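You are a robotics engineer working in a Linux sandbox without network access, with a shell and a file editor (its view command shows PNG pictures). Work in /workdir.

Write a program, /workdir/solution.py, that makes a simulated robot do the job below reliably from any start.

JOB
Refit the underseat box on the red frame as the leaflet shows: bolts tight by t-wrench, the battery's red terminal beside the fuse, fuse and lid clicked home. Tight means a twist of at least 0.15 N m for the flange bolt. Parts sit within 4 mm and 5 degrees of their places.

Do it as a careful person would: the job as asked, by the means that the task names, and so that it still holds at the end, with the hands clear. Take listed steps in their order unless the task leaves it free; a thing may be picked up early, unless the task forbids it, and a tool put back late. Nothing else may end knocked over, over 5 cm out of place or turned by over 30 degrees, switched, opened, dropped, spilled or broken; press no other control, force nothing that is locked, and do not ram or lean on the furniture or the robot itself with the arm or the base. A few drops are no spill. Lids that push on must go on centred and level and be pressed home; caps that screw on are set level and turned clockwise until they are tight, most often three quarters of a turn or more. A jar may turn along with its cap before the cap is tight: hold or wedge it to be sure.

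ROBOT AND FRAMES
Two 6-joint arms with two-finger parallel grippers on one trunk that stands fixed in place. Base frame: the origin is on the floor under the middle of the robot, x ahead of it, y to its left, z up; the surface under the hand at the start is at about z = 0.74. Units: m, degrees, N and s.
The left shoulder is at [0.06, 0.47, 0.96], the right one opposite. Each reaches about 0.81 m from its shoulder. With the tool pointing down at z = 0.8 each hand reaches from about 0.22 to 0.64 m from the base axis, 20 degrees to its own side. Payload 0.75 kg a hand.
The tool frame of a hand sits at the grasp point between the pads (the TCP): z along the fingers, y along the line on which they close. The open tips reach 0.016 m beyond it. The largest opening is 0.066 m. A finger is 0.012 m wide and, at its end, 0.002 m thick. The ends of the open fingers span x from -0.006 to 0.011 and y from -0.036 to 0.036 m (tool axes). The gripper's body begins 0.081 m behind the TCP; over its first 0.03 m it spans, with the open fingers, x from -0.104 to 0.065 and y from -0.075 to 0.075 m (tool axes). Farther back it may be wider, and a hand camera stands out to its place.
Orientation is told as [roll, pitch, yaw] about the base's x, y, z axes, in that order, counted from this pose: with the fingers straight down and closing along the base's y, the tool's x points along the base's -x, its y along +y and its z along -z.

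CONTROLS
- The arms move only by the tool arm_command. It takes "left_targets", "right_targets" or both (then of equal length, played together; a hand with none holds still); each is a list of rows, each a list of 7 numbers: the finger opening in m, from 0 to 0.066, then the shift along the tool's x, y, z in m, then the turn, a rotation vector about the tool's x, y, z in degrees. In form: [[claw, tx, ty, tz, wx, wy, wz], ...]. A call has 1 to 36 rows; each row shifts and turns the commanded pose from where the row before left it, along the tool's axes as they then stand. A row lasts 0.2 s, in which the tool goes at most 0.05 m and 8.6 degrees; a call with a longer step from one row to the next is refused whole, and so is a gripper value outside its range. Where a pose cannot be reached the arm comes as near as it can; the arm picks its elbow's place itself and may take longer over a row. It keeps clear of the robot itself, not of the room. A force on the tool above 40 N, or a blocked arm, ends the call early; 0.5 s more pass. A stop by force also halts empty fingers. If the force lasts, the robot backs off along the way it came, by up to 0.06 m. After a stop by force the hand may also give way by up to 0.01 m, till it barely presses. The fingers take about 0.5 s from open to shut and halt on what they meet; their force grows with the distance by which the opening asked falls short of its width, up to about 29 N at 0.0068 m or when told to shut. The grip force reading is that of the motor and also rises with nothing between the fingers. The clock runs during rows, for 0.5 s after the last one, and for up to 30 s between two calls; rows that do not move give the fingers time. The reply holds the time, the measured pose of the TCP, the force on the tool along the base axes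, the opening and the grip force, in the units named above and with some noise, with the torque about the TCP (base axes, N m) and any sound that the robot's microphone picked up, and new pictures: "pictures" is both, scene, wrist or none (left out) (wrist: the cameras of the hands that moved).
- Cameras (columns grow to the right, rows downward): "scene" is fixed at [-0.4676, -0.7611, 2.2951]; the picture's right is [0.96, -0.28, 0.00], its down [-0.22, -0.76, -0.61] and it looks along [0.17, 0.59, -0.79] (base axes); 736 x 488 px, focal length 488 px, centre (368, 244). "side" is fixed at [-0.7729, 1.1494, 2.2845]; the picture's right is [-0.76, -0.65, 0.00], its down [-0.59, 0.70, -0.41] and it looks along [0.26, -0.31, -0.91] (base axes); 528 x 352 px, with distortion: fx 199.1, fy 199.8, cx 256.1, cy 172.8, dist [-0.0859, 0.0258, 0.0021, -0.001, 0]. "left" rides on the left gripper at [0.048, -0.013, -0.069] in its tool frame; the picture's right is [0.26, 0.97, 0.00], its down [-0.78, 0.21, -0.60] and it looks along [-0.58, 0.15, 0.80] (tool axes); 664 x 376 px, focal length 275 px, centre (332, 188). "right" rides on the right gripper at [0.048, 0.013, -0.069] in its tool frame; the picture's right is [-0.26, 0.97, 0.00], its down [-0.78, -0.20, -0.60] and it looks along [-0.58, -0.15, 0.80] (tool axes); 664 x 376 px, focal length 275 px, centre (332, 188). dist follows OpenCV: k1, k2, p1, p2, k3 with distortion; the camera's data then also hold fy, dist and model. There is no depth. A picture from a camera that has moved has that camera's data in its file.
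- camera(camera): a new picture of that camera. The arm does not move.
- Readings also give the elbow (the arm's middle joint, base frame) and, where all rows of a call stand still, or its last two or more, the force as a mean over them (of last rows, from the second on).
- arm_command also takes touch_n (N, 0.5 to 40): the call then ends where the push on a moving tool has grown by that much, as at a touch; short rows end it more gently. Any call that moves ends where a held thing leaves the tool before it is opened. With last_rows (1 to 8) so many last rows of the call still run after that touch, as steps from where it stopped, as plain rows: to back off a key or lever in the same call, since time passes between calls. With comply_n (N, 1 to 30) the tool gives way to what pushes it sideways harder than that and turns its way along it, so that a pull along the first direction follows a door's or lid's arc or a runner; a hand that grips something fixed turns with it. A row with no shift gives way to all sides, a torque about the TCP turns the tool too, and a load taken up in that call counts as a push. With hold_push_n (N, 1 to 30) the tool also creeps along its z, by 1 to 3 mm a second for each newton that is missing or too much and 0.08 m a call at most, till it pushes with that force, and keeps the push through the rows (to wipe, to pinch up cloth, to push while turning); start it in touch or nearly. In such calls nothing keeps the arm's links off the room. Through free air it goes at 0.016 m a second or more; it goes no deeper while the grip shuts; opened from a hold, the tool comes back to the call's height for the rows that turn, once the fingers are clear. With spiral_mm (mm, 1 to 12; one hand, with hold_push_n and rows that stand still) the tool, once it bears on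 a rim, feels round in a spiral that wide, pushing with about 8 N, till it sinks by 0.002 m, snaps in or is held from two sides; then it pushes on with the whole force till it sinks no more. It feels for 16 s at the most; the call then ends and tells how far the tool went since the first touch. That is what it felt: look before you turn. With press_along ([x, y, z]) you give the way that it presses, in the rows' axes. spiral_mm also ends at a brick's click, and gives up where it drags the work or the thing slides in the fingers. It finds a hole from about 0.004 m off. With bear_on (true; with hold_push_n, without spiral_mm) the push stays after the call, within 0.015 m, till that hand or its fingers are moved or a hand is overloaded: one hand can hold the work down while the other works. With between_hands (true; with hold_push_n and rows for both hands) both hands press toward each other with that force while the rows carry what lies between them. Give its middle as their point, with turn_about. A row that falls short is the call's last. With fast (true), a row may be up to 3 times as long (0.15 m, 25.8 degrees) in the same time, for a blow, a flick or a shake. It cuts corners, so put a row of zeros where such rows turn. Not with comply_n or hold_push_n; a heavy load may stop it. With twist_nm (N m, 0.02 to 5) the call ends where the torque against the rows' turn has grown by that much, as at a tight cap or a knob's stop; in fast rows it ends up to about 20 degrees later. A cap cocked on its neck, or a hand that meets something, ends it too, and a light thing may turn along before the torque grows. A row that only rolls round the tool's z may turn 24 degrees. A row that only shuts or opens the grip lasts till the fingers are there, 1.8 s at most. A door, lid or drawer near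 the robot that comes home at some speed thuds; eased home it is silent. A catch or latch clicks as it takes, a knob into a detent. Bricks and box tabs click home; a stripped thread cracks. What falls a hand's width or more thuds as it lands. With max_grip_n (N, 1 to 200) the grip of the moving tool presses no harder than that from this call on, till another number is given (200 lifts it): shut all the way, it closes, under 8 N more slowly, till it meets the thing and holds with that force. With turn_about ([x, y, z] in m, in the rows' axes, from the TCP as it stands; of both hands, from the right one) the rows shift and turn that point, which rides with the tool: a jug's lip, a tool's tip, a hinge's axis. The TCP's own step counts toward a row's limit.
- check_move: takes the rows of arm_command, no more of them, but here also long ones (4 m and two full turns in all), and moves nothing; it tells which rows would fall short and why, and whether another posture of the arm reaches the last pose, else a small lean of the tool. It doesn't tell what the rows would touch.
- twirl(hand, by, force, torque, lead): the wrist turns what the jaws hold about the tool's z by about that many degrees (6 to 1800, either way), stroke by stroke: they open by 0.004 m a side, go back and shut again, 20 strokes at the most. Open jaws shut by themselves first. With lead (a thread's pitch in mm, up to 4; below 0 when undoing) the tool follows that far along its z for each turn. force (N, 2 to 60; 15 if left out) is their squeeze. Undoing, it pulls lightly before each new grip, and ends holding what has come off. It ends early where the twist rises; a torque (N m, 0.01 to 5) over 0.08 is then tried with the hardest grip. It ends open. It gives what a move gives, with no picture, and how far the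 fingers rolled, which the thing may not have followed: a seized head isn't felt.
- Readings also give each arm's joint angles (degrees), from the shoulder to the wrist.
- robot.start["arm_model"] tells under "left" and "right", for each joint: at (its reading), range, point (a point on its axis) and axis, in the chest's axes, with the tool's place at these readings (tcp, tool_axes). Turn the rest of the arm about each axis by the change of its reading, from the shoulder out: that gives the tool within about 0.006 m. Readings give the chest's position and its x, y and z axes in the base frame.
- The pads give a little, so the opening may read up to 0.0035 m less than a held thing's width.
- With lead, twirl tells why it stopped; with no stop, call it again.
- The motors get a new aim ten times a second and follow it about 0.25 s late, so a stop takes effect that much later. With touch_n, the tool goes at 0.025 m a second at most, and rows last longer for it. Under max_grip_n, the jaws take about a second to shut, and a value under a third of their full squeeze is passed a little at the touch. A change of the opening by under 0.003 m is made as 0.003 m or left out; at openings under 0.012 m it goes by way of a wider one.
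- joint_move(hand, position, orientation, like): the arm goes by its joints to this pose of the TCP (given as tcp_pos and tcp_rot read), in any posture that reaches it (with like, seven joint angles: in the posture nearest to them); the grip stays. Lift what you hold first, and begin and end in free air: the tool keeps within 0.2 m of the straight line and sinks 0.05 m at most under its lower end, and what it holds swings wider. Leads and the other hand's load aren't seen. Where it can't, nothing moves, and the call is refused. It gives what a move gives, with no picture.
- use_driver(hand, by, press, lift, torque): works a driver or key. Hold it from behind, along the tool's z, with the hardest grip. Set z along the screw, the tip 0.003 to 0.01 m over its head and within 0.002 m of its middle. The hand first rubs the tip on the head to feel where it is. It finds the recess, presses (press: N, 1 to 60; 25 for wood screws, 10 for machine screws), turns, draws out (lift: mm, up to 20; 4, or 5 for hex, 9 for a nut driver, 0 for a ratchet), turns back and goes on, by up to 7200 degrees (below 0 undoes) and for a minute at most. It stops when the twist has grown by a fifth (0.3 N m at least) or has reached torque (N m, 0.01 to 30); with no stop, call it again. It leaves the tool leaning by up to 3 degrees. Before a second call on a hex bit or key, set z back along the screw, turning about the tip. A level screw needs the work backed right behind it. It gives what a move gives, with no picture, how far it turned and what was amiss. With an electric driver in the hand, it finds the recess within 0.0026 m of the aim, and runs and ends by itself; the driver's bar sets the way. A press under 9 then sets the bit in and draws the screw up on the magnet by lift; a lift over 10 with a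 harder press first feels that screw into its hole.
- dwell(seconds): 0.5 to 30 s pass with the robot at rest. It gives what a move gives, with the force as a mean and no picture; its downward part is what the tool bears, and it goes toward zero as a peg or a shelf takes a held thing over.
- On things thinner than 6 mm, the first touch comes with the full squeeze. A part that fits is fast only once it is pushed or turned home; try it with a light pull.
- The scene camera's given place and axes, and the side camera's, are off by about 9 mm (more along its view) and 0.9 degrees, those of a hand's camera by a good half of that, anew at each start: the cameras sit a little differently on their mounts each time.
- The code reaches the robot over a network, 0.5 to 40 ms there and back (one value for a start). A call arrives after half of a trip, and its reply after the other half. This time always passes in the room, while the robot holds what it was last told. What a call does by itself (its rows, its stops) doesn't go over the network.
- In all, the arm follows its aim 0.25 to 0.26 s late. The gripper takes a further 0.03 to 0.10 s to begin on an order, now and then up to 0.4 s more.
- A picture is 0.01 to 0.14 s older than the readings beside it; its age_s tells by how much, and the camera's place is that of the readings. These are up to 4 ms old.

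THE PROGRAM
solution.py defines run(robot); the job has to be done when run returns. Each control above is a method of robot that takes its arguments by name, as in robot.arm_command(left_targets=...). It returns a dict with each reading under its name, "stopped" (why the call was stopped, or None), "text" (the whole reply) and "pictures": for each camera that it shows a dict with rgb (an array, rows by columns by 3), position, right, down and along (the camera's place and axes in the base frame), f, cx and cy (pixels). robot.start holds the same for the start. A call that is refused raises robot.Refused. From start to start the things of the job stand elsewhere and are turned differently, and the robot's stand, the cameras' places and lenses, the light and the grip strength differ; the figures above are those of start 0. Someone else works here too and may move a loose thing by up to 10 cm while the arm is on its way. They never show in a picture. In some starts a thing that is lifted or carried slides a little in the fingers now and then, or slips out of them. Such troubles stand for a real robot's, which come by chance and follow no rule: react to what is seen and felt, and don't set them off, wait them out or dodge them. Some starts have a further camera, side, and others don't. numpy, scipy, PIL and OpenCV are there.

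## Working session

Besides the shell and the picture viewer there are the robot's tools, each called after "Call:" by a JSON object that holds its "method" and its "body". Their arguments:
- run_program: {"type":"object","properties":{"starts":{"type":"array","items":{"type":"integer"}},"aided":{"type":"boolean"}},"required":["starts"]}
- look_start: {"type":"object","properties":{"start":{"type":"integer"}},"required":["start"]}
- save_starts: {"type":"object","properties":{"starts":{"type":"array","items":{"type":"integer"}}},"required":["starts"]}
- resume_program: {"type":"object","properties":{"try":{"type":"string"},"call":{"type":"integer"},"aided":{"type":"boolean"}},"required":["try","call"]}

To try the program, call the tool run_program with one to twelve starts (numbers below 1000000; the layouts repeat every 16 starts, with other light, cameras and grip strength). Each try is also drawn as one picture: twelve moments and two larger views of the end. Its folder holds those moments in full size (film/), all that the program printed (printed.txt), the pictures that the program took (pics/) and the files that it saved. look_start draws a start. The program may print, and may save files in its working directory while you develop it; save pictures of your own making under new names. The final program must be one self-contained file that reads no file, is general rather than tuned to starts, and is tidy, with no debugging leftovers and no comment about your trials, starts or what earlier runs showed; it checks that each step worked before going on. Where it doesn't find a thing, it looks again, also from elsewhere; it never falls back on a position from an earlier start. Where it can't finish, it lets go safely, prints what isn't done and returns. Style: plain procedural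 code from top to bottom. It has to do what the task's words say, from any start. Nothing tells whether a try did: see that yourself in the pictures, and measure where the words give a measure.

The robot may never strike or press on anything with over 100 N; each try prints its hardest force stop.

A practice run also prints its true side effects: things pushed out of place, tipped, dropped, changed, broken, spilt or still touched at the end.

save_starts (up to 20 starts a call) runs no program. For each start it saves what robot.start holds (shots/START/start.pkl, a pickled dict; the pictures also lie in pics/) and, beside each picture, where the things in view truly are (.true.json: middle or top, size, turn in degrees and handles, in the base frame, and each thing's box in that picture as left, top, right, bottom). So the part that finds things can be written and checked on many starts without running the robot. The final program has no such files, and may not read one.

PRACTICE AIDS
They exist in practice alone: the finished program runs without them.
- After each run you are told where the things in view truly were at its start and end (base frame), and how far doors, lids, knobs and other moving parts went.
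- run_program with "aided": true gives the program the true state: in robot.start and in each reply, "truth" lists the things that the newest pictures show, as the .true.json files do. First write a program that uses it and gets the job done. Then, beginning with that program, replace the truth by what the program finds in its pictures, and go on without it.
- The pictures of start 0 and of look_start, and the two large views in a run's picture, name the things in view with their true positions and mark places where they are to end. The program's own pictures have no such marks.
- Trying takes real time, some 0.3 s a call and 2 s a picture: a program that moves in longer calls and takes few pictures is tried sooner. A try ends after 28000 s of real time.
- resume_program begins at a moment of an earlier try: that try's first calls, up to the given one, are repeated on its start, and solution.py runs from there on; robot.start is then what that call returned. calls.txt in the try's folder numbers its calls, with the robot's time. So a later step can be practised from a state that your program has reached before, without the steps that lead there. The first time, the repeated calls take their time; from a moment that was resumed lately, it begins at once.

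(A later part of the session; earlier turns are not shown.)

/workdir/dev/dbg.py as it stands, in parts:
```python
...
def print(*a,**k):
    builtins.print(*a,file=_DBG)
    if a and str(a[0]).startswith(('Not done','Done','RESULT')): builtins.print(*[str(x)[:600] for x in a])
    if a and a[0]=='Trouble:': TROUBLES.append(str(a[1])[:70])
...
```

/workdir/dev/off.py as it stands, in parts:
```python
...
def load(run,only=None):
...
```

```bash
cd /workdir && cat src/p9a.py; grep -v settle runs/059_start13/debug.txt | cut -c1-200 | head -90
```

```text
# --------------------------------------------------------------- the wrench

SHAFT = {'left': (0.113, 0.0047), 'right': (0.083, 0.0047)}    # a grip's height up the shaft, and the shaft's tool z
BAR = 0.1595, 0.022                                            # the same for the grip along the bar
TWIST = 0.28                                                   # N m; a bolt is tight from 0.15 on
UNLADEN = 'wrench', 'load', 'other arm'                        # left out when the room round the wrench is judged


def beside(W, azimuth, height, depth):
    """The pose of a level tool that points along an azimuth and has the wrench at W between its fingers."""
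    return W @ tool_on(pointing(azimuth - bearing(W[:3, 0]), 90), Z * height, np.array([PAD[0], 0, depth]))


def over(h, point, azimuth):
    """The tool's pose that holds the wrench upright on a point while it points along an azimuth."""
    T = inv(ARM[h]['inside'])
    return pose(rz(azimuth - bearing(T[:3, 2])), point) @ T


def sweep(h, point):
    """The lowest and the highest azimuth between which a hand can swing round the wrench on a point."""
    spans = [[]]
    for azimuth in bearing(point - SHOULDER[h]) + np.arange(-87, 88, 3):
        qs = [posture(h, beside(shift(point), azimuth, *where), 4) for where in (SHAFT[h], BAR)]
        if all(q is not None and q[4] < -12 and clearance(h, q, 0.066, UNLADEN) > 0.004 for q in qs):
            spans[-1].append(azimuth)
        else:
            spans.append([])
    span = max(spans, key=len)
    if len(span) < 22:
        raise Failed('the %s hand has no room to turn the wrench' % h)
    return span[0], span[-1]


def swing(h, point, azimuth, gap=None, **options):
    """Turn the tool about the upright line through a point until it points along an azimuth."""
    T = goal(h)
    by = wrap(azimuth - bearing(T[:3, 2]))
    qs = trace(h, ARM[h]['q'], [about(point, rz(turn)) @ T for turn in np.linspace(0, by, int(abs(by) / 6) + 2)[1:]])
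    if qs is None:
        raise Failed('the %s hand cannot swing the wrench' % h)
    return follow(h, qs, gap, **options)


def see_wrench(views, W, spread):
    """The wrench's pose near W; its bar may be turned any way, unless `spread` leaves no doubt of that."""
    yaws = np.arange(-90, 90, 6) if spread[5] else np.zeros(1)
    scores = [edge_scores(views, WRENCH, W @ pose(rz(yaw)), np.zeros((1, 6)), 3)[0][0] for yaw in yaws]
    W, score = max((refine(views, WRENCH, W @ pose(rz(yaw)), spread, (3, 2, 1, 1, 0, 0))
                    for yaw in yaws[np.argsort(scores)[-3:]]), key=lambda fit: fit[1])
    print('   wrench', desc(W), round(score, 2), NOW['is']('wrench', W))  # DBG
    if score < 0.1:
        raise Failed('the wrench is not seen')
    return W


def watch(h, point, name=None):
    """Bring the other hand's camera to bear on the wrench in a hand, whose socket is near a point.
    A thing there that is known well shows by how much that camera is off."""
    NOW['watch'] = np.eye(4)
    if look(at(held(h), 0.09 * Z), 0.26, 1, (), (40, 80), OTHER[h]):
        check_wrench(h, 4)
    if name:
        views = look(point + 0.04 * Z, 0.17, 1, (), (50, 90), OTHER[h])
        P, score = refine(views, kind(name)['model'], PLACE[name], [0.8, 0.8, 0.8, 0, 0, 1], (1, 1, 0, 0, 0))
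        print('   watch', ((P - PLACE[name])[:3, 3] * 1000).round(1), round(score, 2), [np.linalg.norm(v['camera'][:3, 3] - point).round(3) for v in views])  # DBG
        if score > 0.15:
            NOW['watch'] = shift((PLACE[name] - P)[:3, 3])
        check_wrench(h)


def check_wrench(h, turn=0):
    """See with both hands' cameras how the wrench sits in one of them."""
    if not 0.004 < opening(h) < 0.012:
        raise Failed('the wrench is not in the hand')
    other = snap(OTHER[h])
    views = [snap(h), dict(other, camera=NOW['watch'] @ other['camera'])]
    carry(h, 'wrench', inv(here(h)) @ see_wrench(views, held(h), [1.5, 1.5, 2, 1.5, 1.5, turn]))


def grasp_shaft(h):
    """Shut the fingers, which are round the shaft, on the wrench."""
    if not 0.004 < grip(h, 0) < 0.012:
        raise Failed('the fingers missed the wrench')
    I = inv(here(h)) @ PLACE['wrench']
    shaft = at(I, SHAFT[h][0] * Z)
    carry(h, 'wrench', shift(-shaft[1] * Y) @ about(shaft, rz(wrap(180 - bearing(I[:3, 2])))) @ I)


def reach_wrench(h, azimuth):
    """Come to the upright wrench from the side, and take it by its shaft."""
    T = beside(PLACE['wrench'], azimuth, *SHAFT[h])
    travel(h, solve(h, T @ up(-0.06), posture(h, T), 1.5), 0.066)
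    put('wrench', see_wrench([snap(h)], PLACE['wrench'], [1, 1, 0.5, 0.5, 0.5, 4]))
    T = beside(PLACE['wrench'], azimuth, *SHAFT[h])
    line(h, T, 0.026, step=0.008)
    learn(h)
    settle(h, T, tolerance=0.001, lever=0.05, tries=4)
    grasp_shaft(h)


def leave_wrench(h):
    """Open the fingers and back away from the upright wrench."""
    put('wrench', held(h))
    hold(h)
    follow(h, [joints(h)], 0.026)
    line(h, goal(h) @ up(-0.06), step=0.01)


def best_azimuth(h, point):
    """The azimuth from which a hand best comes to the wrench on a point and lifts it, in sight of the other."""
    def cost(azimuth):
        T = beside(shift(point), azimuth, *SHAFT[h])
        q = posture(h, T, 6)
        way = None if q is None else trace(h, q, [T @ up(-0.03), T @ up(-0.06), T @ up(-0.03), up(0.03) @ T, up(0.07) @ T])
        room = least_room(h, way, 0.066, UNLADEN)
        turned = abs(azimuth - radial) + 0.3 * SIDE[h] * azimuth
        return turned - 5000 * min(room, 0.02) + 3 * max(0, 30 - abs(0 if q is None else q[4]))

    radial = bearing(point - SHOULDER[h])
    return min(radial + np.arange(-100, 101, 10), key=cost)


def get_wrench(h):
    """Have the wrench in a hand: from where it stands, and by way of the other hand if that is nearer to it."""
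    if all(ARM[g]['thing'] != 'wrench' for g in HANDS):
        views = look(middle('wrench'), 0.22, 3, ('wrench',), (20, 70))
        put('wrench', see_wrench(views, PLACE['wrench'], [1.5, 1.5, 1, 1, 1, 4]))
        point = PLACE['wrench'][:3, 3]
        if apart(PLACE['stand'], PLACE['wrench']) < 0.02:
            put('stand', refine(views, STAND, PLACE['stand'], [1.5, 1.5, 0.5, 0, 0, 1], solids=WORLD['wrench'])[0])
            print('   stand', desc(PLACE['stand']))  # DBG
        g = 'left' if point[1] > 0 else 'right'
        reach_wrench(g, best_azimuth(g, point))
        line(g, up(0.07) @ goal(g), step=0.008)
    g = OTHER[h]
    if ARM[g]['thing'] == 'wrench':
        point = np.array([0.36, 0, PLACE['box'][2, 3] + 0.15])
        travel(g, posture(g, over(g, point, -65 * SIDE[g])))
        watch(g, point)
        put('wrench', held(g))
        reach_wrench(h, -65 * SIDE[h])
        leave_wrench(g)
        del WORLD['wrench']
        park(g)


def engage(h, name, azimuth):
    """Set the socket on the head of a bolt, flats to flats, with the hand within 30 degrees of an azimuth."""
    point = at(PLACE[name], 0.0015 * Z)
    W = over(h, point, azimuth) @ ARM[h]['inside']
    go_above(h, W @ inv(ARM[h]['inside']), 0.03)
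    watch(h, point, name)
    W = over(h, point, azimuth) @ ARM[h]['inside']
    W = W @ pose(rz(wrap(bearing(PLACE[name][:3, 0]) - bearing(W[:3, 0]), 60)))
    line(h, up(0.025) @ W @ inv(ARM[h]['inside']))
    enter(h, W, 0.0075, 0.008, 0.0013, 0.03, check_wrench)
    put('wrench', W)
    hold(h)
    follow(h, [joints(h)], 0.026)
    park(OTHER[h])
    see_bar(h)


def see_bar(h):
    """Open the hand wide and see how far the wrench on the bolt has been turned clockwise (0 to 180 degrees)."""
    grip(h, 0.066)
    before = PLACE['wrench']
    yaw = bearing(see_wrench([snap(h)], before, [1, 1, 1, 1, 1, 3])[:3, 0])
    put('wrench', pose(rz(yaw), before[:3, 3]))
    return (bearing(before[:3, 0]) - yaw + 25) % 180 - 25


def run_down(h, low, high):
    """Spin the wrench by its shaft, stroke by stroke, until it slips in the fingers."""
    point = PLACE['wrench'][:3, 3]
    for stroke in range(int(3000 / (high - low))):
        line(h, beside(PLACE['wrench'], bearing(goal(h)[:3, 2]), *SHAFT[h]))
        swing(h, point, high, 0.026)
        learn(h)
        grip(h, 0)
        swing(h, point, low)
        gap = opening(h)  # DBG
        turned = see_bar(h)
        print('   stroke', stroke, round(turned), round(high - low), gap)  # DBG
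        if turned < 0.75 * (high - low):
            return
    raise Failed('the bolt does not seat')


def pull_bar(h, azimuth, low):
    """Take the wrench along its bar and turn it toward `low`. Tells if the twist came to be enough, and how
    far the wrench has turned."""
    point = PLACE['wrench'][:3, 3]
    T = beside(PLACE['wrench'], azimuth, *BAR)
    swing(h, point, azimuth, 0.066)
    line(h, up(SHAFT[h][0] - BAR[0]) @ T)
    line(h, T, step=0.01)
    learn(h)
    settle(h, T, tolerance=0.001, lever=0.05, tries=3)
    if not 0.006 < grip(h, 0) < 0.012:
        raise Failed('the fingers missed the bar')
    ran = swing(h, point, low, twist_nm=TWIST)
    print('   pulled', ran, round(azimuth - bearing(here(h)[:3, 2])), round(azimuth - low), opening(h), NOW['read'][h + '_ft_torque'])  # DBG
    follow(h, [joints(h)], 0.066)
    line(h, beside(PLACE['wrench'], bearing(goal(h)[:3, 2]), SHAFT[h][0], BAR[1]), step=0.01)
    line(h, beside(PLACE['wrench'], bearing(goal(h)[:3, 2]), *SHAFT[h]))
    return not ran, see_bar(h)


def lift_wrench(h, azimuth):
    """Take the wrench by its shaft and lift it off the bolt."""
    swing(h, PLACE['wrench'][:3, 3], azimuth, 0.026)
    learn(h)
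    settle(h, beside(PLACE['wrench'], azimuth, *SHAFT[h]), tolerance=0.001, lever=0.05, tries=3)
    grasp_shaft(h)
    line(h, up(0.035) @ goal(h), step=0.005)


def tighten(n):
    """Run the n-th bolt down with the wrench, and tighten it by the bar."""
    name = BOLTS[n]
    h = 'left' if PLACE[name][1, 3] > PLACE['box'][1, 3] else 'right'
    get_wrench(h)
    place = PLACE[name][:2, 3]
    seated = np.r_[place, hole('box', n, COLLAR_TOP)[2]]
    low, high = sweep(h, seated)
    centre = (low + high) / 2
    print('   sweep', low, high)  # DBG
    engage(h, name, centre)
    stops, turned = 0, 0
    for attempt in range(10):
        if not attempt or turned > 70:
            run_down(h, max(low, centre - 57), min(high, centre + 57))
            turned = 0
        put('wrench', pose(PLACE['wrench'][:3, :3], seated + 0.0015 * Z))
        put(name, pose(PLACE['wrench'][:3, :3] @ rz(5), seated))
        azimuth = low + (bearing(PLACE['wrench'][:3, 0]) - low) % 180
        if not low + 40 < azimuth < high:
            turn = -60 if azimuth - 60 > low + 40 and azimuth - 60 < high else 60
            lift_wrench(h, centre - turn / 2)
            engage(h, name, centre + turn / 2)
            continue
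        stopped, more = pull_bar(h, azimuth, max(low, azimuth - 55))
        stops, turned = stops + stopped, turned + more
        print('   tight?', stops, round(turned))  # DBG
        if stopped and (turned > 20 or stops > 1):
            return lift_wrench(h, centre)
    raise Failed('the %s does not get tight' % name)


def return_wrench():
    h = 'left' if PLACE['stand'][1, 3] > 0 else 'right'
    get_wrench(h)
    point = at(PLACE['stand'], STAND_FLOOR * MM * Z)
    azimuth = best_azimuth(h, point)
    go_above(h, over(h, point, azimuth), 0.07)
    watch(h, point + 0.05 * Z, 'stand')
    W = over(h, point, azimuth) @ ARM[h]['inside']
    T = enter(h, W, (STAND_TOP - STAND_FLOOR) * MM, 0.008, 0.0016, 0.1, check_wrench)
    line(h, up(0.001) @ T, step=0.006)
    print('   in stand', desc(inv(W) @ held(h)), NOW['spy'](h))  # DBG
    leave_wrench(h)
    if see_wrench([snap(h)], W, [1, 1, 2, 1.5, 1.5, 3])[2, 3] > point[2] + 0.01:
        raise Failed('the wrench does not stand in its stand')
== step 0 finding the things call 3 t 2.5 cpu 0 pics 0 08:20:54
   found frame [494.4  49.8 741. ] tilt 0.2 az 94.2 yaw -89.9 0.42
   found box [ 467.5 -344.9  740.6] tilt 0.1 az 143.3 yaw -19.2 0.47
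   found battery [605.5 329.4 739.9] tilt 0.2 az 152.8 yaw -70.7 0.46
   found lid [596.6 517.  740.3] tilt 0.0 az 35.9 yaw 159.9 0.43
   found rack [384.  394.6 740.1] tilt 0.0 az -68.8 yaw -0.0 0.49
   found wrench [393.8 539.5 748.9] tilt 0.1 az 97.7 yaw -0.1 0.4
   speck fuse [391. 317. 751.] [363. 306. 769.] tilt 87.0 az -0.0 yaw 0.3 0.0 | none
   speck fuse [392. 437. 751.] [364. 426. 755.] tilt 87.0 az -0.0 yaw 0.6 0 | none
   speck fuse [561. 513. 751.] [550.  516.5 750.4] tilt 71.5 az -17.6 yaw -18.2 0 | none
   speck fuse [392. 381. 751.] [387.2 353.5 755.4] tilt 86.6 az 87.8 yaw 136.2 0 | none
   speck fuse [392. 388. 751.] [387.3 361.8 755.3] tilt 85.8 az 87.2 yaw 129.8 0 | none
   speck fuse [379. 317. 751.] [351. 306. 769.] tilt 87.0 az 0.1 yaw -0.6 0.0 | none
   speck fuse [378. 435. 751.] [386.2 414.2 768.6] tilt 90.9 az 91.8 yaw -10.0 0.16 | none
   speck fuse [392. 365. 751.] [385.3 377.5 768.3] tilt 69.9 az -56.2 yaw -61.1 0.22 | none
   speck fuse [392. 372. 751.] [387.1 353.6 755.4] tilt 86.2 az 87.2 yaw 135.6 0 | none
   speck fuse [580. 506. 751.] [580.5 499.7 768.8] tilt 85.1 az 70.0 yaw 159.8 0.31 | none
   speck fuse [391. 344. 751.] [363. 333. 769.] tilt 87.0 az 0.1 yaw 1.1 0.0 | none
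   speck fuse [391. 336. 751.] [363. 325. 769.] tilt 87.0 az -0.0 yaw 0.1 0.0 | none
   speck fuse [392. 352. 751.] [386.9 330.7 755.8] tilt 88.3 az 89.0 yaw 158.4 0 | none
   speck bolt 1 [408. 297. 749.] [397.1 286.  755.3] tilt 106.0 az -0.0 yaw 115.5 0.0 | TRUE off [-0.3  3.   8.4] yaw -118 tilt 106
   speck bolt 1 [399. 284. 749.] [396.2 282.6 747.4] tilt 104.1 az 0.6 yaw 113.3 0.52 | TRUE off [-1.3 -0.4  0.5] yaw -118 tilt 106
   speck bolt 1 [ 544. -372.  749.] [ 556.4 -375.4  751. ] tilt 65.8 az 133.3 yaw 170.0 0.19 | none
   speck bolt 1 [ 554. -375.  749.] [ 562.4 -374.3  750.4] tilt 99.7 az 162.5 yaw -12.9 0.21 | none
   speck bolt 1 [402. 471. 749.] [402.1 461.6 754.8] tilt 97.5 az 101.8 yaw -81.8 0.55 | TRUE off [-0.8  0.1 -0.1] yaw 101 tilt 100
   speck bolt 1 [492. 348. 749.] [492.2 349.6 746.8] tilt 104.7 az -74.7 yaw 40.4 0.47 | TRUE off [-0.9  0.  -0.1] yaw -136 tilt 106
   speck bolt 1 [362. 492. 749.] [361.8 491.2 757.7] tilt 173.3 az 93.6 yaw -32.7 0.32 | none
   speck bolt 1 [423. 366. 749.] [422.6 367.4 748.4] tilt 178.2 az 10.8 yaw -107.9 0.86 | TRUE off [-0.4 -0.6 -0.1] yaw -1 tilt 180
== step 1 the box on the frame call 110 t 256.6 cpu 87 pics 50 08:27:31
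   ring [-0.3  0.2 -0.2] 0.37
   ring [-0.1 -0.6 -1.1] 0.39
   see box [ 467.3 -344.   740.3] tilt 0.0 az -133.0 yaw -19.4 0.5 | none
   pre box right [ 455.1 -446.3  834.7] tilt 149.7 az 147.2 yaw 157.6 [0.3 1.3 0.1] 0.61 | none
   hold box [ -5.   -9.1 -10.7] tilt 6.5 az 86.1 yaw 2.8 0.75 0.0039 tilt 7 | none
   hold box [-0.3  2.1  2.5] tilt 1.5 az -88.6 yaw 0.1 0.72 0.0039 tilt 1 | none
   box at 0.135 [  0.2   0.  136.3] tilt 0.5 az 27.0 yaw -0.4 strain 11.886274914494143
   hold box [-0.1 -0.7 -1.1] tilt 0.5 az 40.5 yaw -0.1 0.72 0.0039 tilt 1 | TRUE off [ 2.4  0.7 26.3] yaw -90 tilt 1
   box at 0.122 [ -0.1  -1.  122.3] tilt 0.2 az 75.7 yaw -0.2 strain 11.924074826919496
   hold box [ 1.  -0.2 -1.3] tilt 0.9 az 101.2 yaw -0.5 0.69 0.0039 tilt 1 | TRUE off [ 2.7  1.3 24.1] yaw -91 tilt 2
   box at 0.075 [-0.7  0.3 78.2] tilt 0.3 az -19.9 yaw 0.0 strain 11.94687523956003
   box at 0.03 [ 0.   1.1 32.7] tilt 0.1 az -39.1 yaw -0.1 strain 12.063738680795678
   box [495.8  51.2 756.3] tilt 0.1 az 103.1 yaw -90.4 0.35 | none
== step 2 the battery call 158 t 354.5 cpu 99 pics 66 08:28:33
   box [494.1  51.  757.5] tilt 0.7 az -88.0 yaw -90.3 0.38 | none
   see battery [605.2 329.6 740.3] tilt 0.3 az 136.6 yaw -70.8 0.52 | TRUE off [-1.   0.8 -3.4] yaw -71 tilt 0
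   see lid [596.  517.1 740.6] tilt 0.0 az -1.9 yaw 159.5 0.44 | TRUE off [-0.9  0.1  0.6] yaw 160 tilt 0
   pre battery left [600.1 328.2 821.4] tilt 167.9 az 18.1 yaw 19.2 [ 0.1 -0.   0.3] 0.43 | TRUE off [-0.8  0.7 -3.1] yaw -71 tilt 0
   hold battery [ 0.9 -0.3 -0.1] tilt 0.7 az 165.9 yaw -0.5 0.45 0.0387 tilt 1 | TRUE off [-0.5 -0.2 -2.8] yaw -71 tilt 0
   hold battery [-2.3  1.1  1.4] tilt 1.6 az -29.6 yaw 0.5 0.46 0.0387 tilt 2 | TRUE off [ 0.1  0.6 -1.2] yaw -90 tilt 2
   enter 0 0 [ 3.7  5.1 37.2] tilt 1.4 az -122.5 yaw -0.3 | TRUE off [ 0.9  0.7 -1.2] yaw -91 tilt 1
   hold battery [-1.3 -0.5 -0.3] tilt 1.0 az 13.5 yaw -0.3 0.49 0.0387 tilt 2 | TRUE off [-0.1  1.1 -2.1] yaw -90 tilt 1
   enter -0.6 0 [ 0.2  5.2 36.5] tilt 1.2 az -119.1 yaw 0.1 | TRUE off [ 0.1  1.1 -1.9] yaw -90 tilt 2
   hold battery [ 0.4 -0.1  0. ] tilt 0.3 az 174.6 yaw -0.1 0.49 0.0387 tilt 1 | TRUE off [-1.   0.9 -1.7] yaw -91 tilt 1
   enter -0.5500000000000002 -0.9526279441628825 [-3.   0.8 20.5] tilt 0.2 az 24.6 yaw -0.3 | TRUE off [-0.4  0.9 -1.8] yaw -90 tilt 1
   lowered 0.002 [-3.3  2.   8.5] tilt 0.4 az -50.8 yaw -0.2 | TRUE off [-0.5  1.4 -1.8] yaw -90 tilt 0
   fitted [-3.1  1.5  6.5] tilt 1.9 az -40.2 yaw 0.6 0.51 | TRUE off [-0.7  0.3 -2.8] yaw -90 tilt 2
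 ['traced', 'fit_battery']
Trouble: the battery does not sit in its well
   box [493.5  53.6 760.7] tilt 1.5 az -94.6 yaw -90.2 0.48 | none
   see battery [493.  164.2 764. ] tilt 0.8 az -97.1 yaw -89.8 0.28 | TRUE off [-3.1 -0.3 -8.7] yaw -90 tilt 2
   pre battery left [495.6 161.5 845.8] tilt 171.2 az 89.6 yaw -179.8 [ 1.2 -0.1  0.1] 0.3 | TRUE off [-1.7 -0.4 -8.6] yaw -90 tilt 2
   put down battery [280.3  -6.5 740. ] tilt 0.0 az 0.0 yaw 0.0
   see battery [288.9  -1.9 739.8] tilt 0.0 az -30.1 yaw 1.1 0.48 | TRUE off [-0.1  0.1 -3.9] yaw 1 tilt 0
   pre battery left [289.   -4.7 821.8] tilt 180.0 az 149.9 yaw 91.1 [-0.4 -0.4  0.3] 0.49 | TRUE off [-0.5 -0.2 -3.6] yaw 1 tilt 0
   hold battery [0.3 0.1 1.4] tilt 0.3 az 173.4 yaw -0.3 0.49 0.0387 tilt 1 | TRUE off [-0.4 -0.2 -2.1] yaw 1 tilt 0
   hold battery [1.3 0.1 0.5] tilt 1.0 az -174.2 yaw 0.4 0.48 0.0387 tilt 1 | TRUE off [-0.7 -1.2 -2.3] yaw -90 tilt 2
   enter 0 0 [-0.4 -0.4 24.5] tilt 0.1 az 122.6 yaw 0.3 | TRUE off [-0.6 -1.  -2.1] yaw -90 tilt 3
   lowered 0.002 [0.5 1.  3.5] tilt 0.2 az -103.2 yaw -0.2 | TRUE off [-0.3 -0.3 -2.1] yaw -91 tilt 3
   fitted [-0.5  0.2  2. ] tilt 0.5 az -59.5 yaw -0.2 0.58 | TRUE off [-0.3  0.4 -2.6] yaw -90 tilt 2
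== step 3 the fuse call 287 t 581.1 cpu 111 pics 99 08:30:38
   box [493.3  54.4 761.4] tilt 1.8 az -97.6 yaw -89.8 0.51 | none
   speck fuse [384. 312. 751.] [356. 301. 769.] tilt 87.0 az -0.0 yaw 0.5 0.0 | none
   speck fuse [561. 513. 751.] [577.5 529.3 770.6] tilt 89.8 az -109.7 yaw -19.6 0.31 | none
   speck fuse [393. 410. 751.] [365. 399. 755.] tilt 87.0 az -0.2 yaw 1.0 0 | none
   speck fuse [617. 523. 751.] [600.3 518.5 754.9] tilt 91.3 az 70.1 yaw 160.1 0.29 | none
   speck fuse [393. 400. 751.] [365. 389. 755.] tilt 87.0 az -0.0 yaw -0.8 0 | none
   speck fuse [393. 388. 751.] [365. 377. 755.] tilt 87.1 az 0.0 yaw 0.3 0 | none
   speck fuse [393. 380. 751.] [365. 369. 755.] tilt 87.0 az 0.2 yaw -0.3 0 | none
   speck fuse [367. 483. 751.] [363.8 463.6 754.7] tilt 75.8 az 89.8 yaw 84.0 0.19 | none
   speck fuse [387. 430. 751.] [394.1 418.8 795.9] tilt 172.9 az -159.6 yaw 180.0 0.2 | none
   speck fuse [572. 542. 751.] [574.  518.3 770.2] tilt 91.6 az 67.8 yaw 157.9 0.25 | none
   speck fuse [603. 487. 751.] [597.3 514.  758.5] tilt 99.4 az -107.2 yaw 35.4 0.28 | none
 ['traced', 'fit_fuse', 'fetch', 'locate', 'seek']
Trouble: the fuse was not found
   box [494.1  54.4 761.3] tilt 2.0 az -97.3 yaw -89.7 0.5 | none
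   speck fuse [384. 312. 751.] [356. 301. 769.] tilt 87.0 az 0.1 yaw 0.3 0.0 | none
   speck fuse [561. 514. 751.] [566.8 499.4 753.8] tilt 90.3 az 70.1 yaw 160.1 0 | none
   speck fuse [385. 303. 751.] [386.8 325.3 752.8] tilt 79.3 az -88.2 yaw -105.3 0 | none
   speck fuse [392. 437. 751.] [374.2 436.4 753.5] tilt 76.0 az 1.2 yaw 0.3 0 | none
   speck fuse [385. 290. 751.] [390.2 298.3 751. ] tilt 82.8 az 177.1 yaw -92.5 0.26 | none
```

```bash
cd /workdir && cat src/p4.py; cat dev/off.py | head -60
```

```text
# ------------------------------------------------------------------ seeing

FOCAL, WIDTH, HEIGHT = 275.4, 664, 376
LENS = np.array([[FOCAL, 0, 331.5], [0, FOCAL, 187.5], [0, 0, 1]])
TENSORS = {}    # the edge images that were last used


def project(camera, points):
    p = (np.asarray(points) - camera[:3, 3]) @ camera[:3, :3] @ LENS.T
    return p[..., :2] / np.maximum(p[..., 2:], 0.005)


def rays(camera, pixels):
    return unit(np.c_[pixels, np.ones(len(pixels))] @ np.linalg.inv(LENS).T @ camera[:3, :3].T)


def on_plane(camera, pixels, z):
    d = rays(camera, pixels)
    return camera[:3, 3] + d * ((z - camera[2, 3]) / np.minimum(d[:, 2:], -0.05))


def finger_parts(gap):
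    """The fingers as four convex clouds of points."""
    return [(finger_outline(depths) + Y * gap / 2) * [1, side, 1]
            for side, depths in product((1, -1), ([0, 16, 46], [46, 56, 66, 75]))]


def free_pixels(h, gap):
    """The part of a hand's picture that its own fingers leave free."""
    mask = np.ones((HEIGHT, WIDTH), np.uint8)
    for part in finger_parts(gap):
        grown = (part[:, None] + lattice(*[(-1.5, 1.5)] * 3)).reshape(-1, 3)
        pixels = np.clip(project(ARM[h]['mount'], grown), -3000, 3000).astype(np.int32)
        cv2.fillConvexPoly(mask, cv2.convexHull(pixels), 0)
    mask[:3] = mask[-3:] = mask[:, :3] = mask[:, -3:] = 0
    return mask


def place_view(view):
    h = view['hand']
    view['tool'] = tool_at(h, view['q'])
    view['camera'] = view['tool'] @ ARM[h]['mount']
    view['free'] = free_pixels(h, view['gap'])
    return view


def snap(h):
    picture = call('camera', camera=h)['pictures'][h]
    NOW['pictures'] += 1
    return place_view(dict(number=NOW['pictures'], hand=h, rgb=picture['rgb'], q=joints(h), gap=opening(h)))


def hidden(eye, points, solids):
    """Which points lie behind one of these convex solids."""
    result = np.zeros(len(points), bool)
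    way = unit(eye - points)
    far = np.linalg.norm(eye - points, axis=1)
    for faces in solids:
        rate = way @ faces[:, :3].T
        depth = faces[:, 3] - 0.15 * MM - points @ faces[:, :3].T
        t = depth / np.where(np.abs(rate) < 1e-9, 1e-9, rate)
        enter = np.where(rate < 0, t, 0).max(1)
        leave = np.minimum(np.where(rate >= 0, t, 9).min(1), far)
        result |= np.maximum(enter, 0) < leave
    return result


def look_pose(h, target, distance, tilt, azimuth, spin=0, row=130):
    """The tool's pose that shows a target between the open fingers, the camera leaning by `tilt`."""
    mount = ARM[h]['mount']
    sight = rays(mount, [[332 + 8 * SIDE[h], row]])[0]
    R = pointing(azimuth, tilt, spin) @ rot(unit(np.cross(sight, Z)), slant(sight))
    return pose(R, target - R @ (mount[:3, 3] + sight * distance))


def look(target, distance, count=1, skip=(), tilts=(0, 45), h=None):
    """Pictures of a place from different sides, taken by the nearer hand unless one is named."""
    if h is None:
        h = 'left' if target[1] > 0 else 'right'
        park(OTHER[h])
    solids = [b for name, blocks in WORLD.items() if name not in skip for b in blocks]
    solids.append(block(goal(OTHER[h]), (-104, 70), (-80, 80), (-300, -55)))
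    options = []
    for n, (far, *how) in enumerate(RANDOM.uniform((0, tilts[0], -180, -180), (1, tilts[1], 180, 180), (3000, 4))):
        if n > 600 and len(options) > 30:
            break
        T = look_pose(h, target, distance + (0.2 * far ** 3 if n < 1200 else 0.4 * far), *how)
        q = solve(h, T, parked(h), 8)
        if q is not None and abs(q[3]) < 110 and abs(q[5]) < 140:
            options.append((q, at(T, ARM[h]['mount'][:3, 3]) - target))
    views = []

    def cost(option):
        q, eye = option
        alike = sum(max(0, 0.55 - np.linalg.norm(unit(eye) - unit(v['camera'][:3, 3] - target))) for v in views)
        return np.linalg.norm(eye) / distance + 4 * alike + 0.001 * np.abs(q - ARM[h]['q']).sum() + 0.003 * slant(eye)

    while len(views) < count and options:
        options.sort(key=cost)
        while options:
            q, eye = options.pop(0)
            if clearance(h, q, 0.066) > 0.015 and not hidden(target + eye, target[None], solids)[0]:
                way = route(h, q, 0.066)
                if way is not None and follow(h, way, 0.066):
                    learn(h)
                    views.append(snap(h))
                    break
    return views


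def look_again(view):
    travel(view['hand'], view['q'], 0.066)
    return snap(view['hand'])


def showing(views, point, within=0.6):
    """The views that show a point from no farther than `within`, the nearest first."""
    def distance(view):
        u, v = project(view['camera'], point)
        inside = 25 < u < WIDTH - 25 and 20 < v < HEIGHT - 20 and view['free'][int(v), int(u)]
        return np.linalg.norm(view['camera'][:3, 3] - point) if inside else np.inf
    return [view for view in sorted(views, key=distance) if distance(view) < within]


# Things are known by their edges. A shape is made of prisms and of flat markings, all in mm.

def ring(radius, corners=20, x=0, y=0):
    a = np.arange(corners) * 2 * np.pi / corners
    return np.c_[x + radius * np.cos(a), y + radius * np.sin(a)]


def rectangle(xs, ys):
    return np.array([(xs[0], ys[0]), (xs[1], ys[0]), (xs[1], ys[1]), (xs[0], ys[1])], float)


def prism(outline, z0, z1, smooth=False):
    """The edges and faces of an upright prism whose outline runs anticlockwise."""
    a = np.c_[outline, np.zeros(len(outline))]
    b = np.roll(a, -1, 0)
    normals = unit(np.cross(b - a, Z))
    edges = []
    for i, n in enumerate(normals):
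        edges += [(a[i] + Z * z1, b[i] + Z * z1, n, Z, True), (a[i] + Z * z0, b[i] + Z * z0, n, -Z, True),
                  (a[i] + Z * z0, a[i] + Z * z1, n, normals[i - 1], not smooth)]
    faces = np.r_[np.c_[normals, np.sum(normals * a, 1) * MM], [[0, 0, 1, z1 * MM], [0, 0, -1, -z0 * MM]]]
    return edges, [faces]


def rod(a, b, radius):
    """A round bar from a to b."""
    way = np.subtract(b, a)
    R = rz(bearing(way)) @ ry(slant(way))
    edges, (faces,) = prism(ring(radius, 24), 0, np.linalg.norm(way), True)
    normals = faces[:, :3] @ R.T
    return ([(R @ p + a, R @ q + a, R @ n1, R @ n2, crease) for p, q, n1, n2, crease in edges],
            [np.c_[normals, faces[:, 3] + normals @ a * MM]])


def marking(outline, z, closed=True):
    a = np.c_[outline, np.full(len(outline), z)]
    return [(p, q, Z, Z, True) for p, q in zip(a, np.roll(a, -1, 0) if closed else a[1:])], []


def shape(spacing, *parts):
    """Sample the edges of some parts about every `spacing` mm."""
    rows = []
    for a, b, n1, n2, crease in (edge for edges, _ in parts for edge in edges):
        length = np.linalg.norm(b - a)
        n = max(1, round(length / spacing))
        rows += [((a + (b - a) * (i + 0.5) / n) * MM, unit(b - a), n1, n2, crease, length / n) for i in range(n)]
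    names = 'points', 'along', 'face1', 'face2', 'crease', 'length'
    return dict(zip(names, map(np.array, zip(*rows))), solids=[s for _, solids in parts for s in solids])


def log_image(view):
    return cv2.GaussianBlur(np.log(view['rgb'].astype(np.float32) + 25), (0, 0), 0.6)


def products(image):
    """The products of an image's slopes along its columns and rows, as a mean over the colours."""
    gx, gy = (cv2.Scharr(image, -1, *order, scale=1 / 32) for order in ((1, 0), (0, 1)))
    return [cv2.transform(p, np.full((1, 3), 1 / 3)) for p in (gx * gx, gx * gy, gy * gy)]


def gradients(view, blur):
    """The structure tensor of a picture, spread over `blur` pixels."""
    key = view['number'], blur
    if key in TENSORS:
        J = TENSORS.pop(key)
    elif blur:
        J = gradients(view, 0)
        J = cv2.GaussianBlur(J * (0.05 / (np.sqrt(J[..., :1] + J[..., 2:]) + 0.02)) ** 1.5, (0, 0), blur)
    else:
        J = np.dstack(products(log_image(view)))
    TENSORS[key] = J
    if len(TENSORS) > 20:
        del TENSORS[next(iter(TENSORS))]
    return J


def seen_edges(view, model, T, solids=()):
    """The edge samples that a view shows of a shape at T: points, normals in the picture, weights."""
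    camera = view['camera']
    eye = at(inv(T), camera[:3, 3])
    front1, front2 = (np.sum((eye - model['points']) * model[f], 1) > 0 for f in ('face1', 'face2'))
    k = np.flatnonzero(np.where(model['crease'], front1 | front2, front1 ^ front2))
    k = k[~hidden(eye, model['points'][k], model['solids'])]
    points = at(T, model['points'][k])
    pixels = project(camera, points)
    along = project(camera, points + model['along'][k] @ T[:3, :3].T * 0.1 * MM) - pixels + 1e-9
    u, v = np.clip(pixels, 0, [WIDTH - 1, HEIGHT - 1]).astype(int).T
    shown = (view['free'][v, u] > 0) & ~hidden(camera[:3, 3], points, solids)
    weight = model['length'][k] * np.minimum(np.linalg.norm(along, axis=1) * 10, 2.5)
    return points[shown], unit(along[shown] @ [[0, 1], [-1, 0]]), weight[shown]


def edge_scores(views, model, T, changes, blur=0, solids=(), pivot=None):
    """How well the pictures' edges bear out a shape at T after each of some changes (mm, degrees)."""
    pivot = T[:3, 3] if pivot is None else pivot
    turns = Rotation.from_rotvec(np.radians(changes[:, 3:])).as_matrix()
    total, weights = np.zeros(len(changes)), 1e-9
    for view in views:
        points, n, weight = seen_edges(view, model, T, solids)
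        if len(points):
            moved = (points - pivot) @ turns.transpose(0, 2, 1) + pivot + changes[:, None, :3] * MM
            pixels = project(view['camera'], moved).astype(np.float32)
            J = cv2.remap(gradients(view, blur), pixels, None, cv2.INTER_LINEAR)
            across = J[..., 0] * n[:, 0] ** 2 + 2 * J[..., 1] * n[:, 0] * n[:, 1] + J[..., 2] * n[:, 1] ** 2
            a, b = (np.sqrt(np.maximum(x, 0)) for x in (across, J[..., 0] + J[..., 2] - across))
            total += (a / (a + 0.05) - b / (b + 0.05)) @ weight
            weights += weight.sum()
    return total / weights, weights


def refine(views, model, T, spread, blurs=(2, 2, 1, 1, 0, 0, 0, 0), solids=(), pull=0.002, pivot=None):
    """The pose near T that fits the pictures best, and its score; `spread` is its doubt (mm, degrees)."""
    spread = np.array(spread, float)
    root, moved = np.diag(spread), np.zeros(6)
    for blur in blurs:
        changes = RANDOM.normal(0, 1, (300, 6)) @ root
        changes[0] = 0
        scores = edge_scores(views, model, T, changes, blur, solids, pivot)[0]
        scores -= pull * np.sum(((moved + changes) / np.maximum(spread, 1e-9)) ** 2, 1)
        best = changes[np.argsort(-scores)[:20]]
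        step = best[:10].mean(0)
        moved += step
        T = shift(step[:3] * MM) @ about(T[:3, 3] if pivot is None else pivot, rot(step[3:], 1)) @ T
        root = np.linalg.qr(np.r_[(best - step) / np.sqrt(14), 0.3 * root], mode='r')
    return T, edge_scores(views, model, T, np.zeros((1, 6)), 0, solids)[0][0]
"offline access to the program's functions"
import pickle,sys,glob,time,json
for _f in sorted(glob.glob('/workdir/src/p*.py')): exec(compile(open(_f).read(),_f,'exec'))
exec(open('/workdir/dev/c0.py').read().split('def cal0')[0])
np.set_printoptions(precision=4,suppress=True,linewidth=200)
class Dummy:
    def __init__(s,n): s.start=pickle.load(open(f'/workdir/shots/{n}/start.pkl','rb'))
    Refused=RuntimeError
    def joint_move(s,**k): return s.start
def cal0():
    for h in HANDS: ARM[h]['base'],ARM[h]['offsets'],ARM[h]['mount']=[np.array(a) for a in CAL0[h]]
begin(Dummy(0));cal0()
def rundir(run): return glob.glob('/workdir/runs/%03d_*'%int(run))[0] if str(run).isdigit() else '/workdir/runs/'+run
def oldviews(run,calls=None):
    L=pickle.load(open(rundir(run)+'/log.pkl','rb'));V=[]
    for i,(n,kw,e,cmd) in enumerate(L):
        if 't' in e: NOW['read']=e
        for h,p in e.get('pictures',{}).items():
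            if h in HANDS and (calls is None or i in calls): V.append(place_view(dict(hand=h,rgb=p['rgb'],q=joints(h),gap=opening(h),call=i)))
    return V
def gam(im,g=0.7): return (255*(im/255)**g).astype(np.uint8)
def overlay(v,model,T,size=300,margin=12,g=0.8,solids=(),col=(0,255,0)):
    P,n,w=seen_edges(v,model,T,solids);al=project(v['camera'],at(T,model['points']))
    c=np.clip((al.min(0)+al.max(0))/2,0,[663,375]);r=min(np.ptp(al,axis=0).max()/2+margin,330);s=size/(2*r)
    M=np.array([[s,0,size/2-s*c[0]],[0,s,size/2-s*c[1]]])
    im=cv2.warpAffine(gam(v['rgb'],g),M,(size,size),flags=cv2.INTER_CUBIC)
    for p in project(v['camera'],P)*s+M[:,2]: cv2.circle(im,tuple(np.clip(p*4,-9999,9999).round().astype(int).tolist()),4,col,-1,shift=2)
    return im
def sheet(ims,cols=4,sc=1,labels=None,out='/workdir/tmp/a.png'):
    ims=[cv2.resize(np.ascontiguousarray(i),None,fx=sc,fy=sc,interpolation=cv2.INTER_AREA if sc<1 else cv2.INTER_CUBIC) for i in ims]
    h=max(i.shape[0] for i in ims);w=max(i.shape[1] for i in ims)
    M=np.zeros((h*((len(ims)+cols-1)//cols),w*cols,3),np.uint8)
    for j,i in enumerate(ims):
        if i.ndim==2: i=np.dstack([i]*3)
        i=i.copy()
        if labels is not None: cv2.putText(i,str(labels[j]),(3,14),0,0.5,(255,255,0),1)
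        M[(j//cols)*h:(j//cols)*h+i.shape[0],(j%cols)*w:(j%cols)*w+i.shape[1]]=i
    cv2.imwrite(out,M[:,:,::-1])
def desc(T): return '%s tilt %.1f az %.1f yaw %.1f'%((T[:3,3]*1000).round(1),slant(T[:3,2]),bearing(T[:3,2]),bearing(T[:3,0]))
def load(run,only=None):
    D=pickle.load(open(rundir(run)+'/log.pkl','rb'));ARM.update(D['arm']);[ARM[h].setdefault('bias',np.zeros(3)) for h in HANDS];WORLD.clear();WORLD.update(D['world']);NOW.update(D['now'])
    PLACE.clear();PLACE.update(D.get('place',{}));TENSORS.clear();NOW['extra']=D.get('extra')
    F=sorted((f for f in glob.glob(rundir(run)+'/pics/*t.png')),key=lambda f:int(f.split('/')[-1].split('_')[0]))[-len(D['pics']):]
    for i,v in enumerate(D['pics']):
        v['number']=(run,i)
        if 'rgb' not in v and (only is None or only(v)): v['rgb']=cv2.imread(F[i])[:,:,::-1].copy();assert v['hand'] in F[i]
        if 'rgb' in v: v['free']=free_pixels(v['hand'],v['gap'])
    return D['pics'],D['log']
def views0():
    "the 153 calibrated views of start 0 before anything was moved"
    V,R,*_=pickle.load(open('/workdir/tmp/kba_full.pkl','rb'));W=[]
    for v,T in zip(V,R[0]): W.append(dict(hand=v['h'],rgb=v['rgb'],camera=T,gap=v['gap'],free=free_pixels(v['h'],v['gap']),call=len(W)))
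    return W
def seeing(V,p,far=0.3,border=40):
    out=[]
    for v in V:
        u=project(v['camera'],p);d=np.linalg.norm(v['camera'][:3,3]-p)
        if d<far and border<u[0]<664-border and border<u[1]<376-border and v['free'][int(u[1]),int(u[0])] and (p-v['camera'][:3,3])@v['camera'][:3,2]>0: out.append((d,len(out),v))
    return [v for _,_,v in sorted(out)]
def fitdims(groups,build,p,spread,steps=(1,0.5,0.25),solids=()):
```

```bash
cd /workdir && export OMP_NUM_THREADS=1; cat > tmp/g1.py <<'E'
import json,glob
for s in range(16):
    seen={}
    for f in glob.glob(f'/workdir/shots/{s}/pics/*.true.json'):
        D=json.load(open(f))
        for t in (D if isinstance(D,list) else D.get('things',D)):
            seen[(t['name'],tuple(t['centre']))]=t
    print(s)
    for k,t in sorted(seen.items()):
        if any(n in k[0] for n in('fuse','bolt','battery','box','wrench')): print('   ',k[0],t['centre'],t['yaw'],t['tilt'])
E
python tmp/g1.py | awk '/^[0-9]/{printf "\n%s:", $0; next} /fuse|box/{printf "%s", $0}'; cat src/p5.py
```

```text
0:    fuse block [0.307, 0.223, 0.748] -166.0 87    underseat box [0.55, -0.319, 0.795] -29.0 0
1:    fuse block [0.472, 0.202, 0.753] 7.0 96    underseat box [0.561, -0.474, 0.795] -5.0 0
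2:    fuse block [0.352, 0.134, 0.748] -7.0 87    underseat box [0.626, -0.512, 0.795] 30.0 0
3:    fuse block [0.497, 0.318, 0.748] 175.0 87    underseat box [0.541, -0.334, 0.795] 166.0 0
4:    fuse block [0.352, -0.098, 0.748] -123.0 87    underseat box [0.699, -0.452, 0.795] -178.0 0
5:    fuse block [0.381, 0.125, 0.748] 139.0 87    underseat box [0.514, -0.381, 0.795] -94.0 0
6:    fuse block [0.501, 0.393, 0.748] -92.0 87    underseat box [0.494, -0.441, 0.795] 26.0 0
7:    fuse block [0.424, 0.314, 0.753] 0.0 106    underseat box [0.606, -0.415, 0.795] -7.0 0
8:    fuse block [0.419, 0.27, 0.748] 106.0 87    underseat box [0.5, -0.385, 0.795] -77.0 0
9:    fuse block [0.465, 0.394, 0.748] 80.0 87    underseat box [0.579, -0.433, 0.795] -178.0 0
10:    fuse block [0.405, 0.282, 0.748] -127.0 87    underseat box [0.521, -0.479, 0.795] -136.0 0
11:    fuse block [0.307, 0.36, 0.748] -142.0 87    underseat box [0.428, -0.434, 0.795] 88.0 0
12:    fuse block [0.693, 0.316, 0.748] -48.0 87    underseat box [0.598, -0.349, 0.795] 161.0 0
13:    fuse block [0.518, 0.188, 0.758] 119.0 87    underseat box [0.468, -0.344, 0.795] -19.0 0
14:    fuse block [0.318, 0.099, 0.748] 106.0 87    underseat box [0.531, -0.471, 0.795] -7.0 0
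15:    fuse block [0.285, 0.104, 0.748] 148.0 87    underseat box [0.527, -0.423, 0.795] 178.0 0

# -------------------------------------------------- the things, in millimetres

def mirrored(half):
    """The outline of a thing whose half at positive y is given from its low x to its high x."""
    return np.array([(x, -y) for x, y in half] + list(half)[::-1], float)


def both(part):
    return [part(1), part(-1)]


HOLES = np.array([(-181.7, -50), (-181.7, 50), (181.7, -85), (181.7, 85)])
PLATES = ((-199, -165), (-79, 79)), ((165, 199), (-114, 114))
PLATE_TOP, BOX_RISE, COLLAR_TOP = 118.8, 14, 110
FRAME = shape(8, *[prism(rectangle(*plate), 112, PLATE_TOP) for plate in PLATES],
              *both(lambda s: rod((-175, 78 * s, 100), (-10, 110 * s, 100), 9)),
              *both(lambda s: rod((-10, 110 * s, 100), (128, 123 * s, 100), 9)),
              *both(lambda s: rod((186, 119 * s, 10), (186, 119 * s, 100), 9)),
              *both(lambda s: rod((-188, 78 * s, 10), (-188, 78 * s, 100), 9)),
              *[marking(ring(3, 12, *hole), PLATE_TOP) for hole in HOLES])

RIM = mirrored([(-163.5, 52), (-159.4, 69.5), (-136, 78.4), (0.6, 101.6), (143, 115.6), (158, 109), (164.5, 93)])
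SOCKET = np.array([-70.8, -51.9, 73.6])
BOX = shape(5, marking(RIM, 109.4), marking(rectangle((-58, -53.5), (-86, 86)), 99.5),
            marking(rectangle((-161.5, -152.6), (-45, 45)), 99.5),
            marking([(-166, 65), (-196.5, 65), (-196.5, -65), (-166, -65)], 109.4, False),
            marking([(166, 100), (196.5, 100), (196.5, -100), (166, -100)], 109.4, False),
            marking(rectangle((-11.2, 11.2), (-14.3, 14.3)) + SOCKET[:2], SOCKET[2]),
            marking(rectangle((-8.6, 8.6), (-11.6, 11.6)) + SOCKET[:2], SOCKET[2]),
            *[marking(ring(r, 16, *hole), COLLAR_TOP) for hole in HOLES for r in (3.7, 8.9)])
THREAD = shape(1, marking(ring(2.9, 16), 0))
COLLAR = shape(1.5, marking(ring(3.7, 16), 0), marking(ring(8.9, 24), 0))
BOX_HULL = shape(20, *[marking(RIM * (1 - (109.4 - z) * np.array([4, 7]) / 1e4), z) for z in (0, 20, 42, 64, 86, 109.4)],
                 marking(rectangle((-196.5, -166), (-65, 65)), 104), marking(rectangle((166, 196.5), (-100, 100)), 104))
BATTERY = shape(4, prism(rectangle((-19, 19), (-56, 56)), 0, 85),
                marking(rectangle((-17, 7), (-55, -32.5)), 86.7), marking(rectangle((-17, 7), (32.5, 55)), 86.7))
LID_EDGE = mirrored([(-53.2, 52), (-48.5, 65), (-33.3, 71.8), (53, 86.2)])
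LID = shape(4, marking(LID_EDGE, 3), marking(rectangle((-42.7, 4), (-35.5, 35.5)), 3.3),
            marking([(-30.5, -35.5), (-30.5, 35.5)], 3.3, False), prism(rectangle((16, 26), (-25.5, 25.5)), 3, 15))
FUSE = shape(1.5, prism(rectangle((-7, 7), (-10, 10)), 0, 22), prism(rectangle((-7.8, 7.8), (-10.6, 10.6)), 22, 34))
BOLT = shape(1.5, prism(ring(5.77, 6), 1.3, 9), prism(ring(7, 24), 0, 1.3, True), prism(ring(2.5, 16), -10, 0, True))
BOLT_CLOSE = shape(1, prism(ring(5.7, 6), 1.3, 8.4), marking(ring(5, 6), 9), prism(ring(6.9, 24), 0, 1.3, True),
                   prism(ring(2.5, 16), -10, 0, True))
WRENCH = shape(4, prism(ring(8.2, 24), 0, 29, True), prism(ring(4.5, 24), 29, 155, True),
               rod((-90, 0, 159.5), (90, 0, 159.5), 4.5))
RACK = shape(4, prism(rectangle((-30, 30), (-105, 105)), 0, 7.7), prism(rectangle((-13, 13), (-88.5, 50.5)), 7.7, 21.5),
             *[marking(ring(2.4, 8, 0, y), 21.5) for y in (-73, -37, -1, 35)])
STAND_FLOOR, STAND_TOP, LEAFLET_SLOPE = 8, 57, 54
STAND = shape(3, prism(rectangle((-18, 18), (-18, 18)), 8, STAND_TOP), marking(ring(9.8, 24), STAND_TOP))
TRUNK = block(np.eye(4), (-250, 187), (-650, 650), (0, 855))
UNSEEN = [TRUNK, block(np.eye(4), (150, 900), (-900, 900), (0, 935)), block(np.eye(4), (720, 900), (-900, 900), (0, 1100)),
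          block(np.eye(4), (-600, 600), (-1200, -620), (0, 2000))]    # where the hands stay out until they have looked


def frame_blocks(T):
    tubes = [block(T @ pose(rz(turn * s), [0, 0.111 * s, 0]), xs, (-10, 10), (90, 110))
             for s in (1, -1) for turn, xs in ((11, (-200, 0)), (4.5, (0, 195)))]
    legs = [block(T @ shift(np.array([x, y * s, 0]) * MM), (-9, 9), (-9, 9), (0, 110))
            for s in (1, -1) for x, y in ((186, 119), (-188, 78))]
    plates = [block(T, *plate, (90, PLATE_TOP)) for plate in PLATES]
    return tubes + legs + plates + [block(T, (-205, 205), (-135, 135), (0, 10))]


def box_blocks(T):
    walls = []
    for a, b in zip(RIM, np.roll(RIM, -1, 0)):
        wall = T @ pose(rz(bearing(b - a)) @ rot(X, 4.5), np.r_[a, 109.4] * MM)
        walls.append(block(wall, (0, np.linalg.norm(b - a)), (0, 4), (-109.7, 0)))
    return walls + [block(T, (-197, -163), (-65, 65), (104, 110)), block(T, (164, 197), (-100, 100), (104, 110)),
                    block(T, (-58, -53.5), (-88, 88), (0, 99.5)), block(T, (-162, -152.6), (-45, 45), (90, 99.5)),
                    block(T, (-82, -58), (-66.2, -37.6), (0, SOCKET[2])), block(T, (-155, 155), (-70, 70), (0, 4.4))]


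def battery_blocks(T):
    return [block(T, (-19.5, 19.5), (-56.5, 56.5), (0, 85))] + both(
        lambda s: block(T @ shift(Y * 0.044 * s), (-11, 1), (-6, 6), (0, 94)))


def lid_blocks(T):
    return [block(T, (-53, 53), (-86, 86), (0, 3)), block(T, (16, 26), (-26, 26), (0, 19))]


def fuse_blocks(T):
    return [block(T, (-7.8, 7.8), (-10.6, 10.6), (0, 34))]


def bolt_blocks(T):
    return [block(T, (-7, 7), (-7, 7), (0, 9)), block(T, (-2.5, 2.5), (-2.5, 2.5), (-10, 0))]


def wrench_blocks(T):
    return [block(T, (-5, 5), (-5, 5), (0, 164)), block(T, (-8.2, 8.2), (-8.2, 8.2), (0, 29)),
            block(T, (-91, 91), (-5, 5), (154.5, 164.5))]


def stand_blocks(T):
    return [block(T, (-28, 28), (-32, 32), (0, 8)), block(T, (-18, 18), (-18, 18), (0, STAND_TOP))]


def rack_blocks(T):
    screws = [block(T @ shift(np.array([x, y, 0]) * MM), (-3, 3), (-3, 3), (0, 10.7))
              for x, y in product((-22.5, 22.5), (-96, 96))]
    return screws + [block(T, (-30, 30), (-105, 105), (0, 7.7)), block(T, (-13, 13), (-88.5, 50.5), (0, 21.5))]
```

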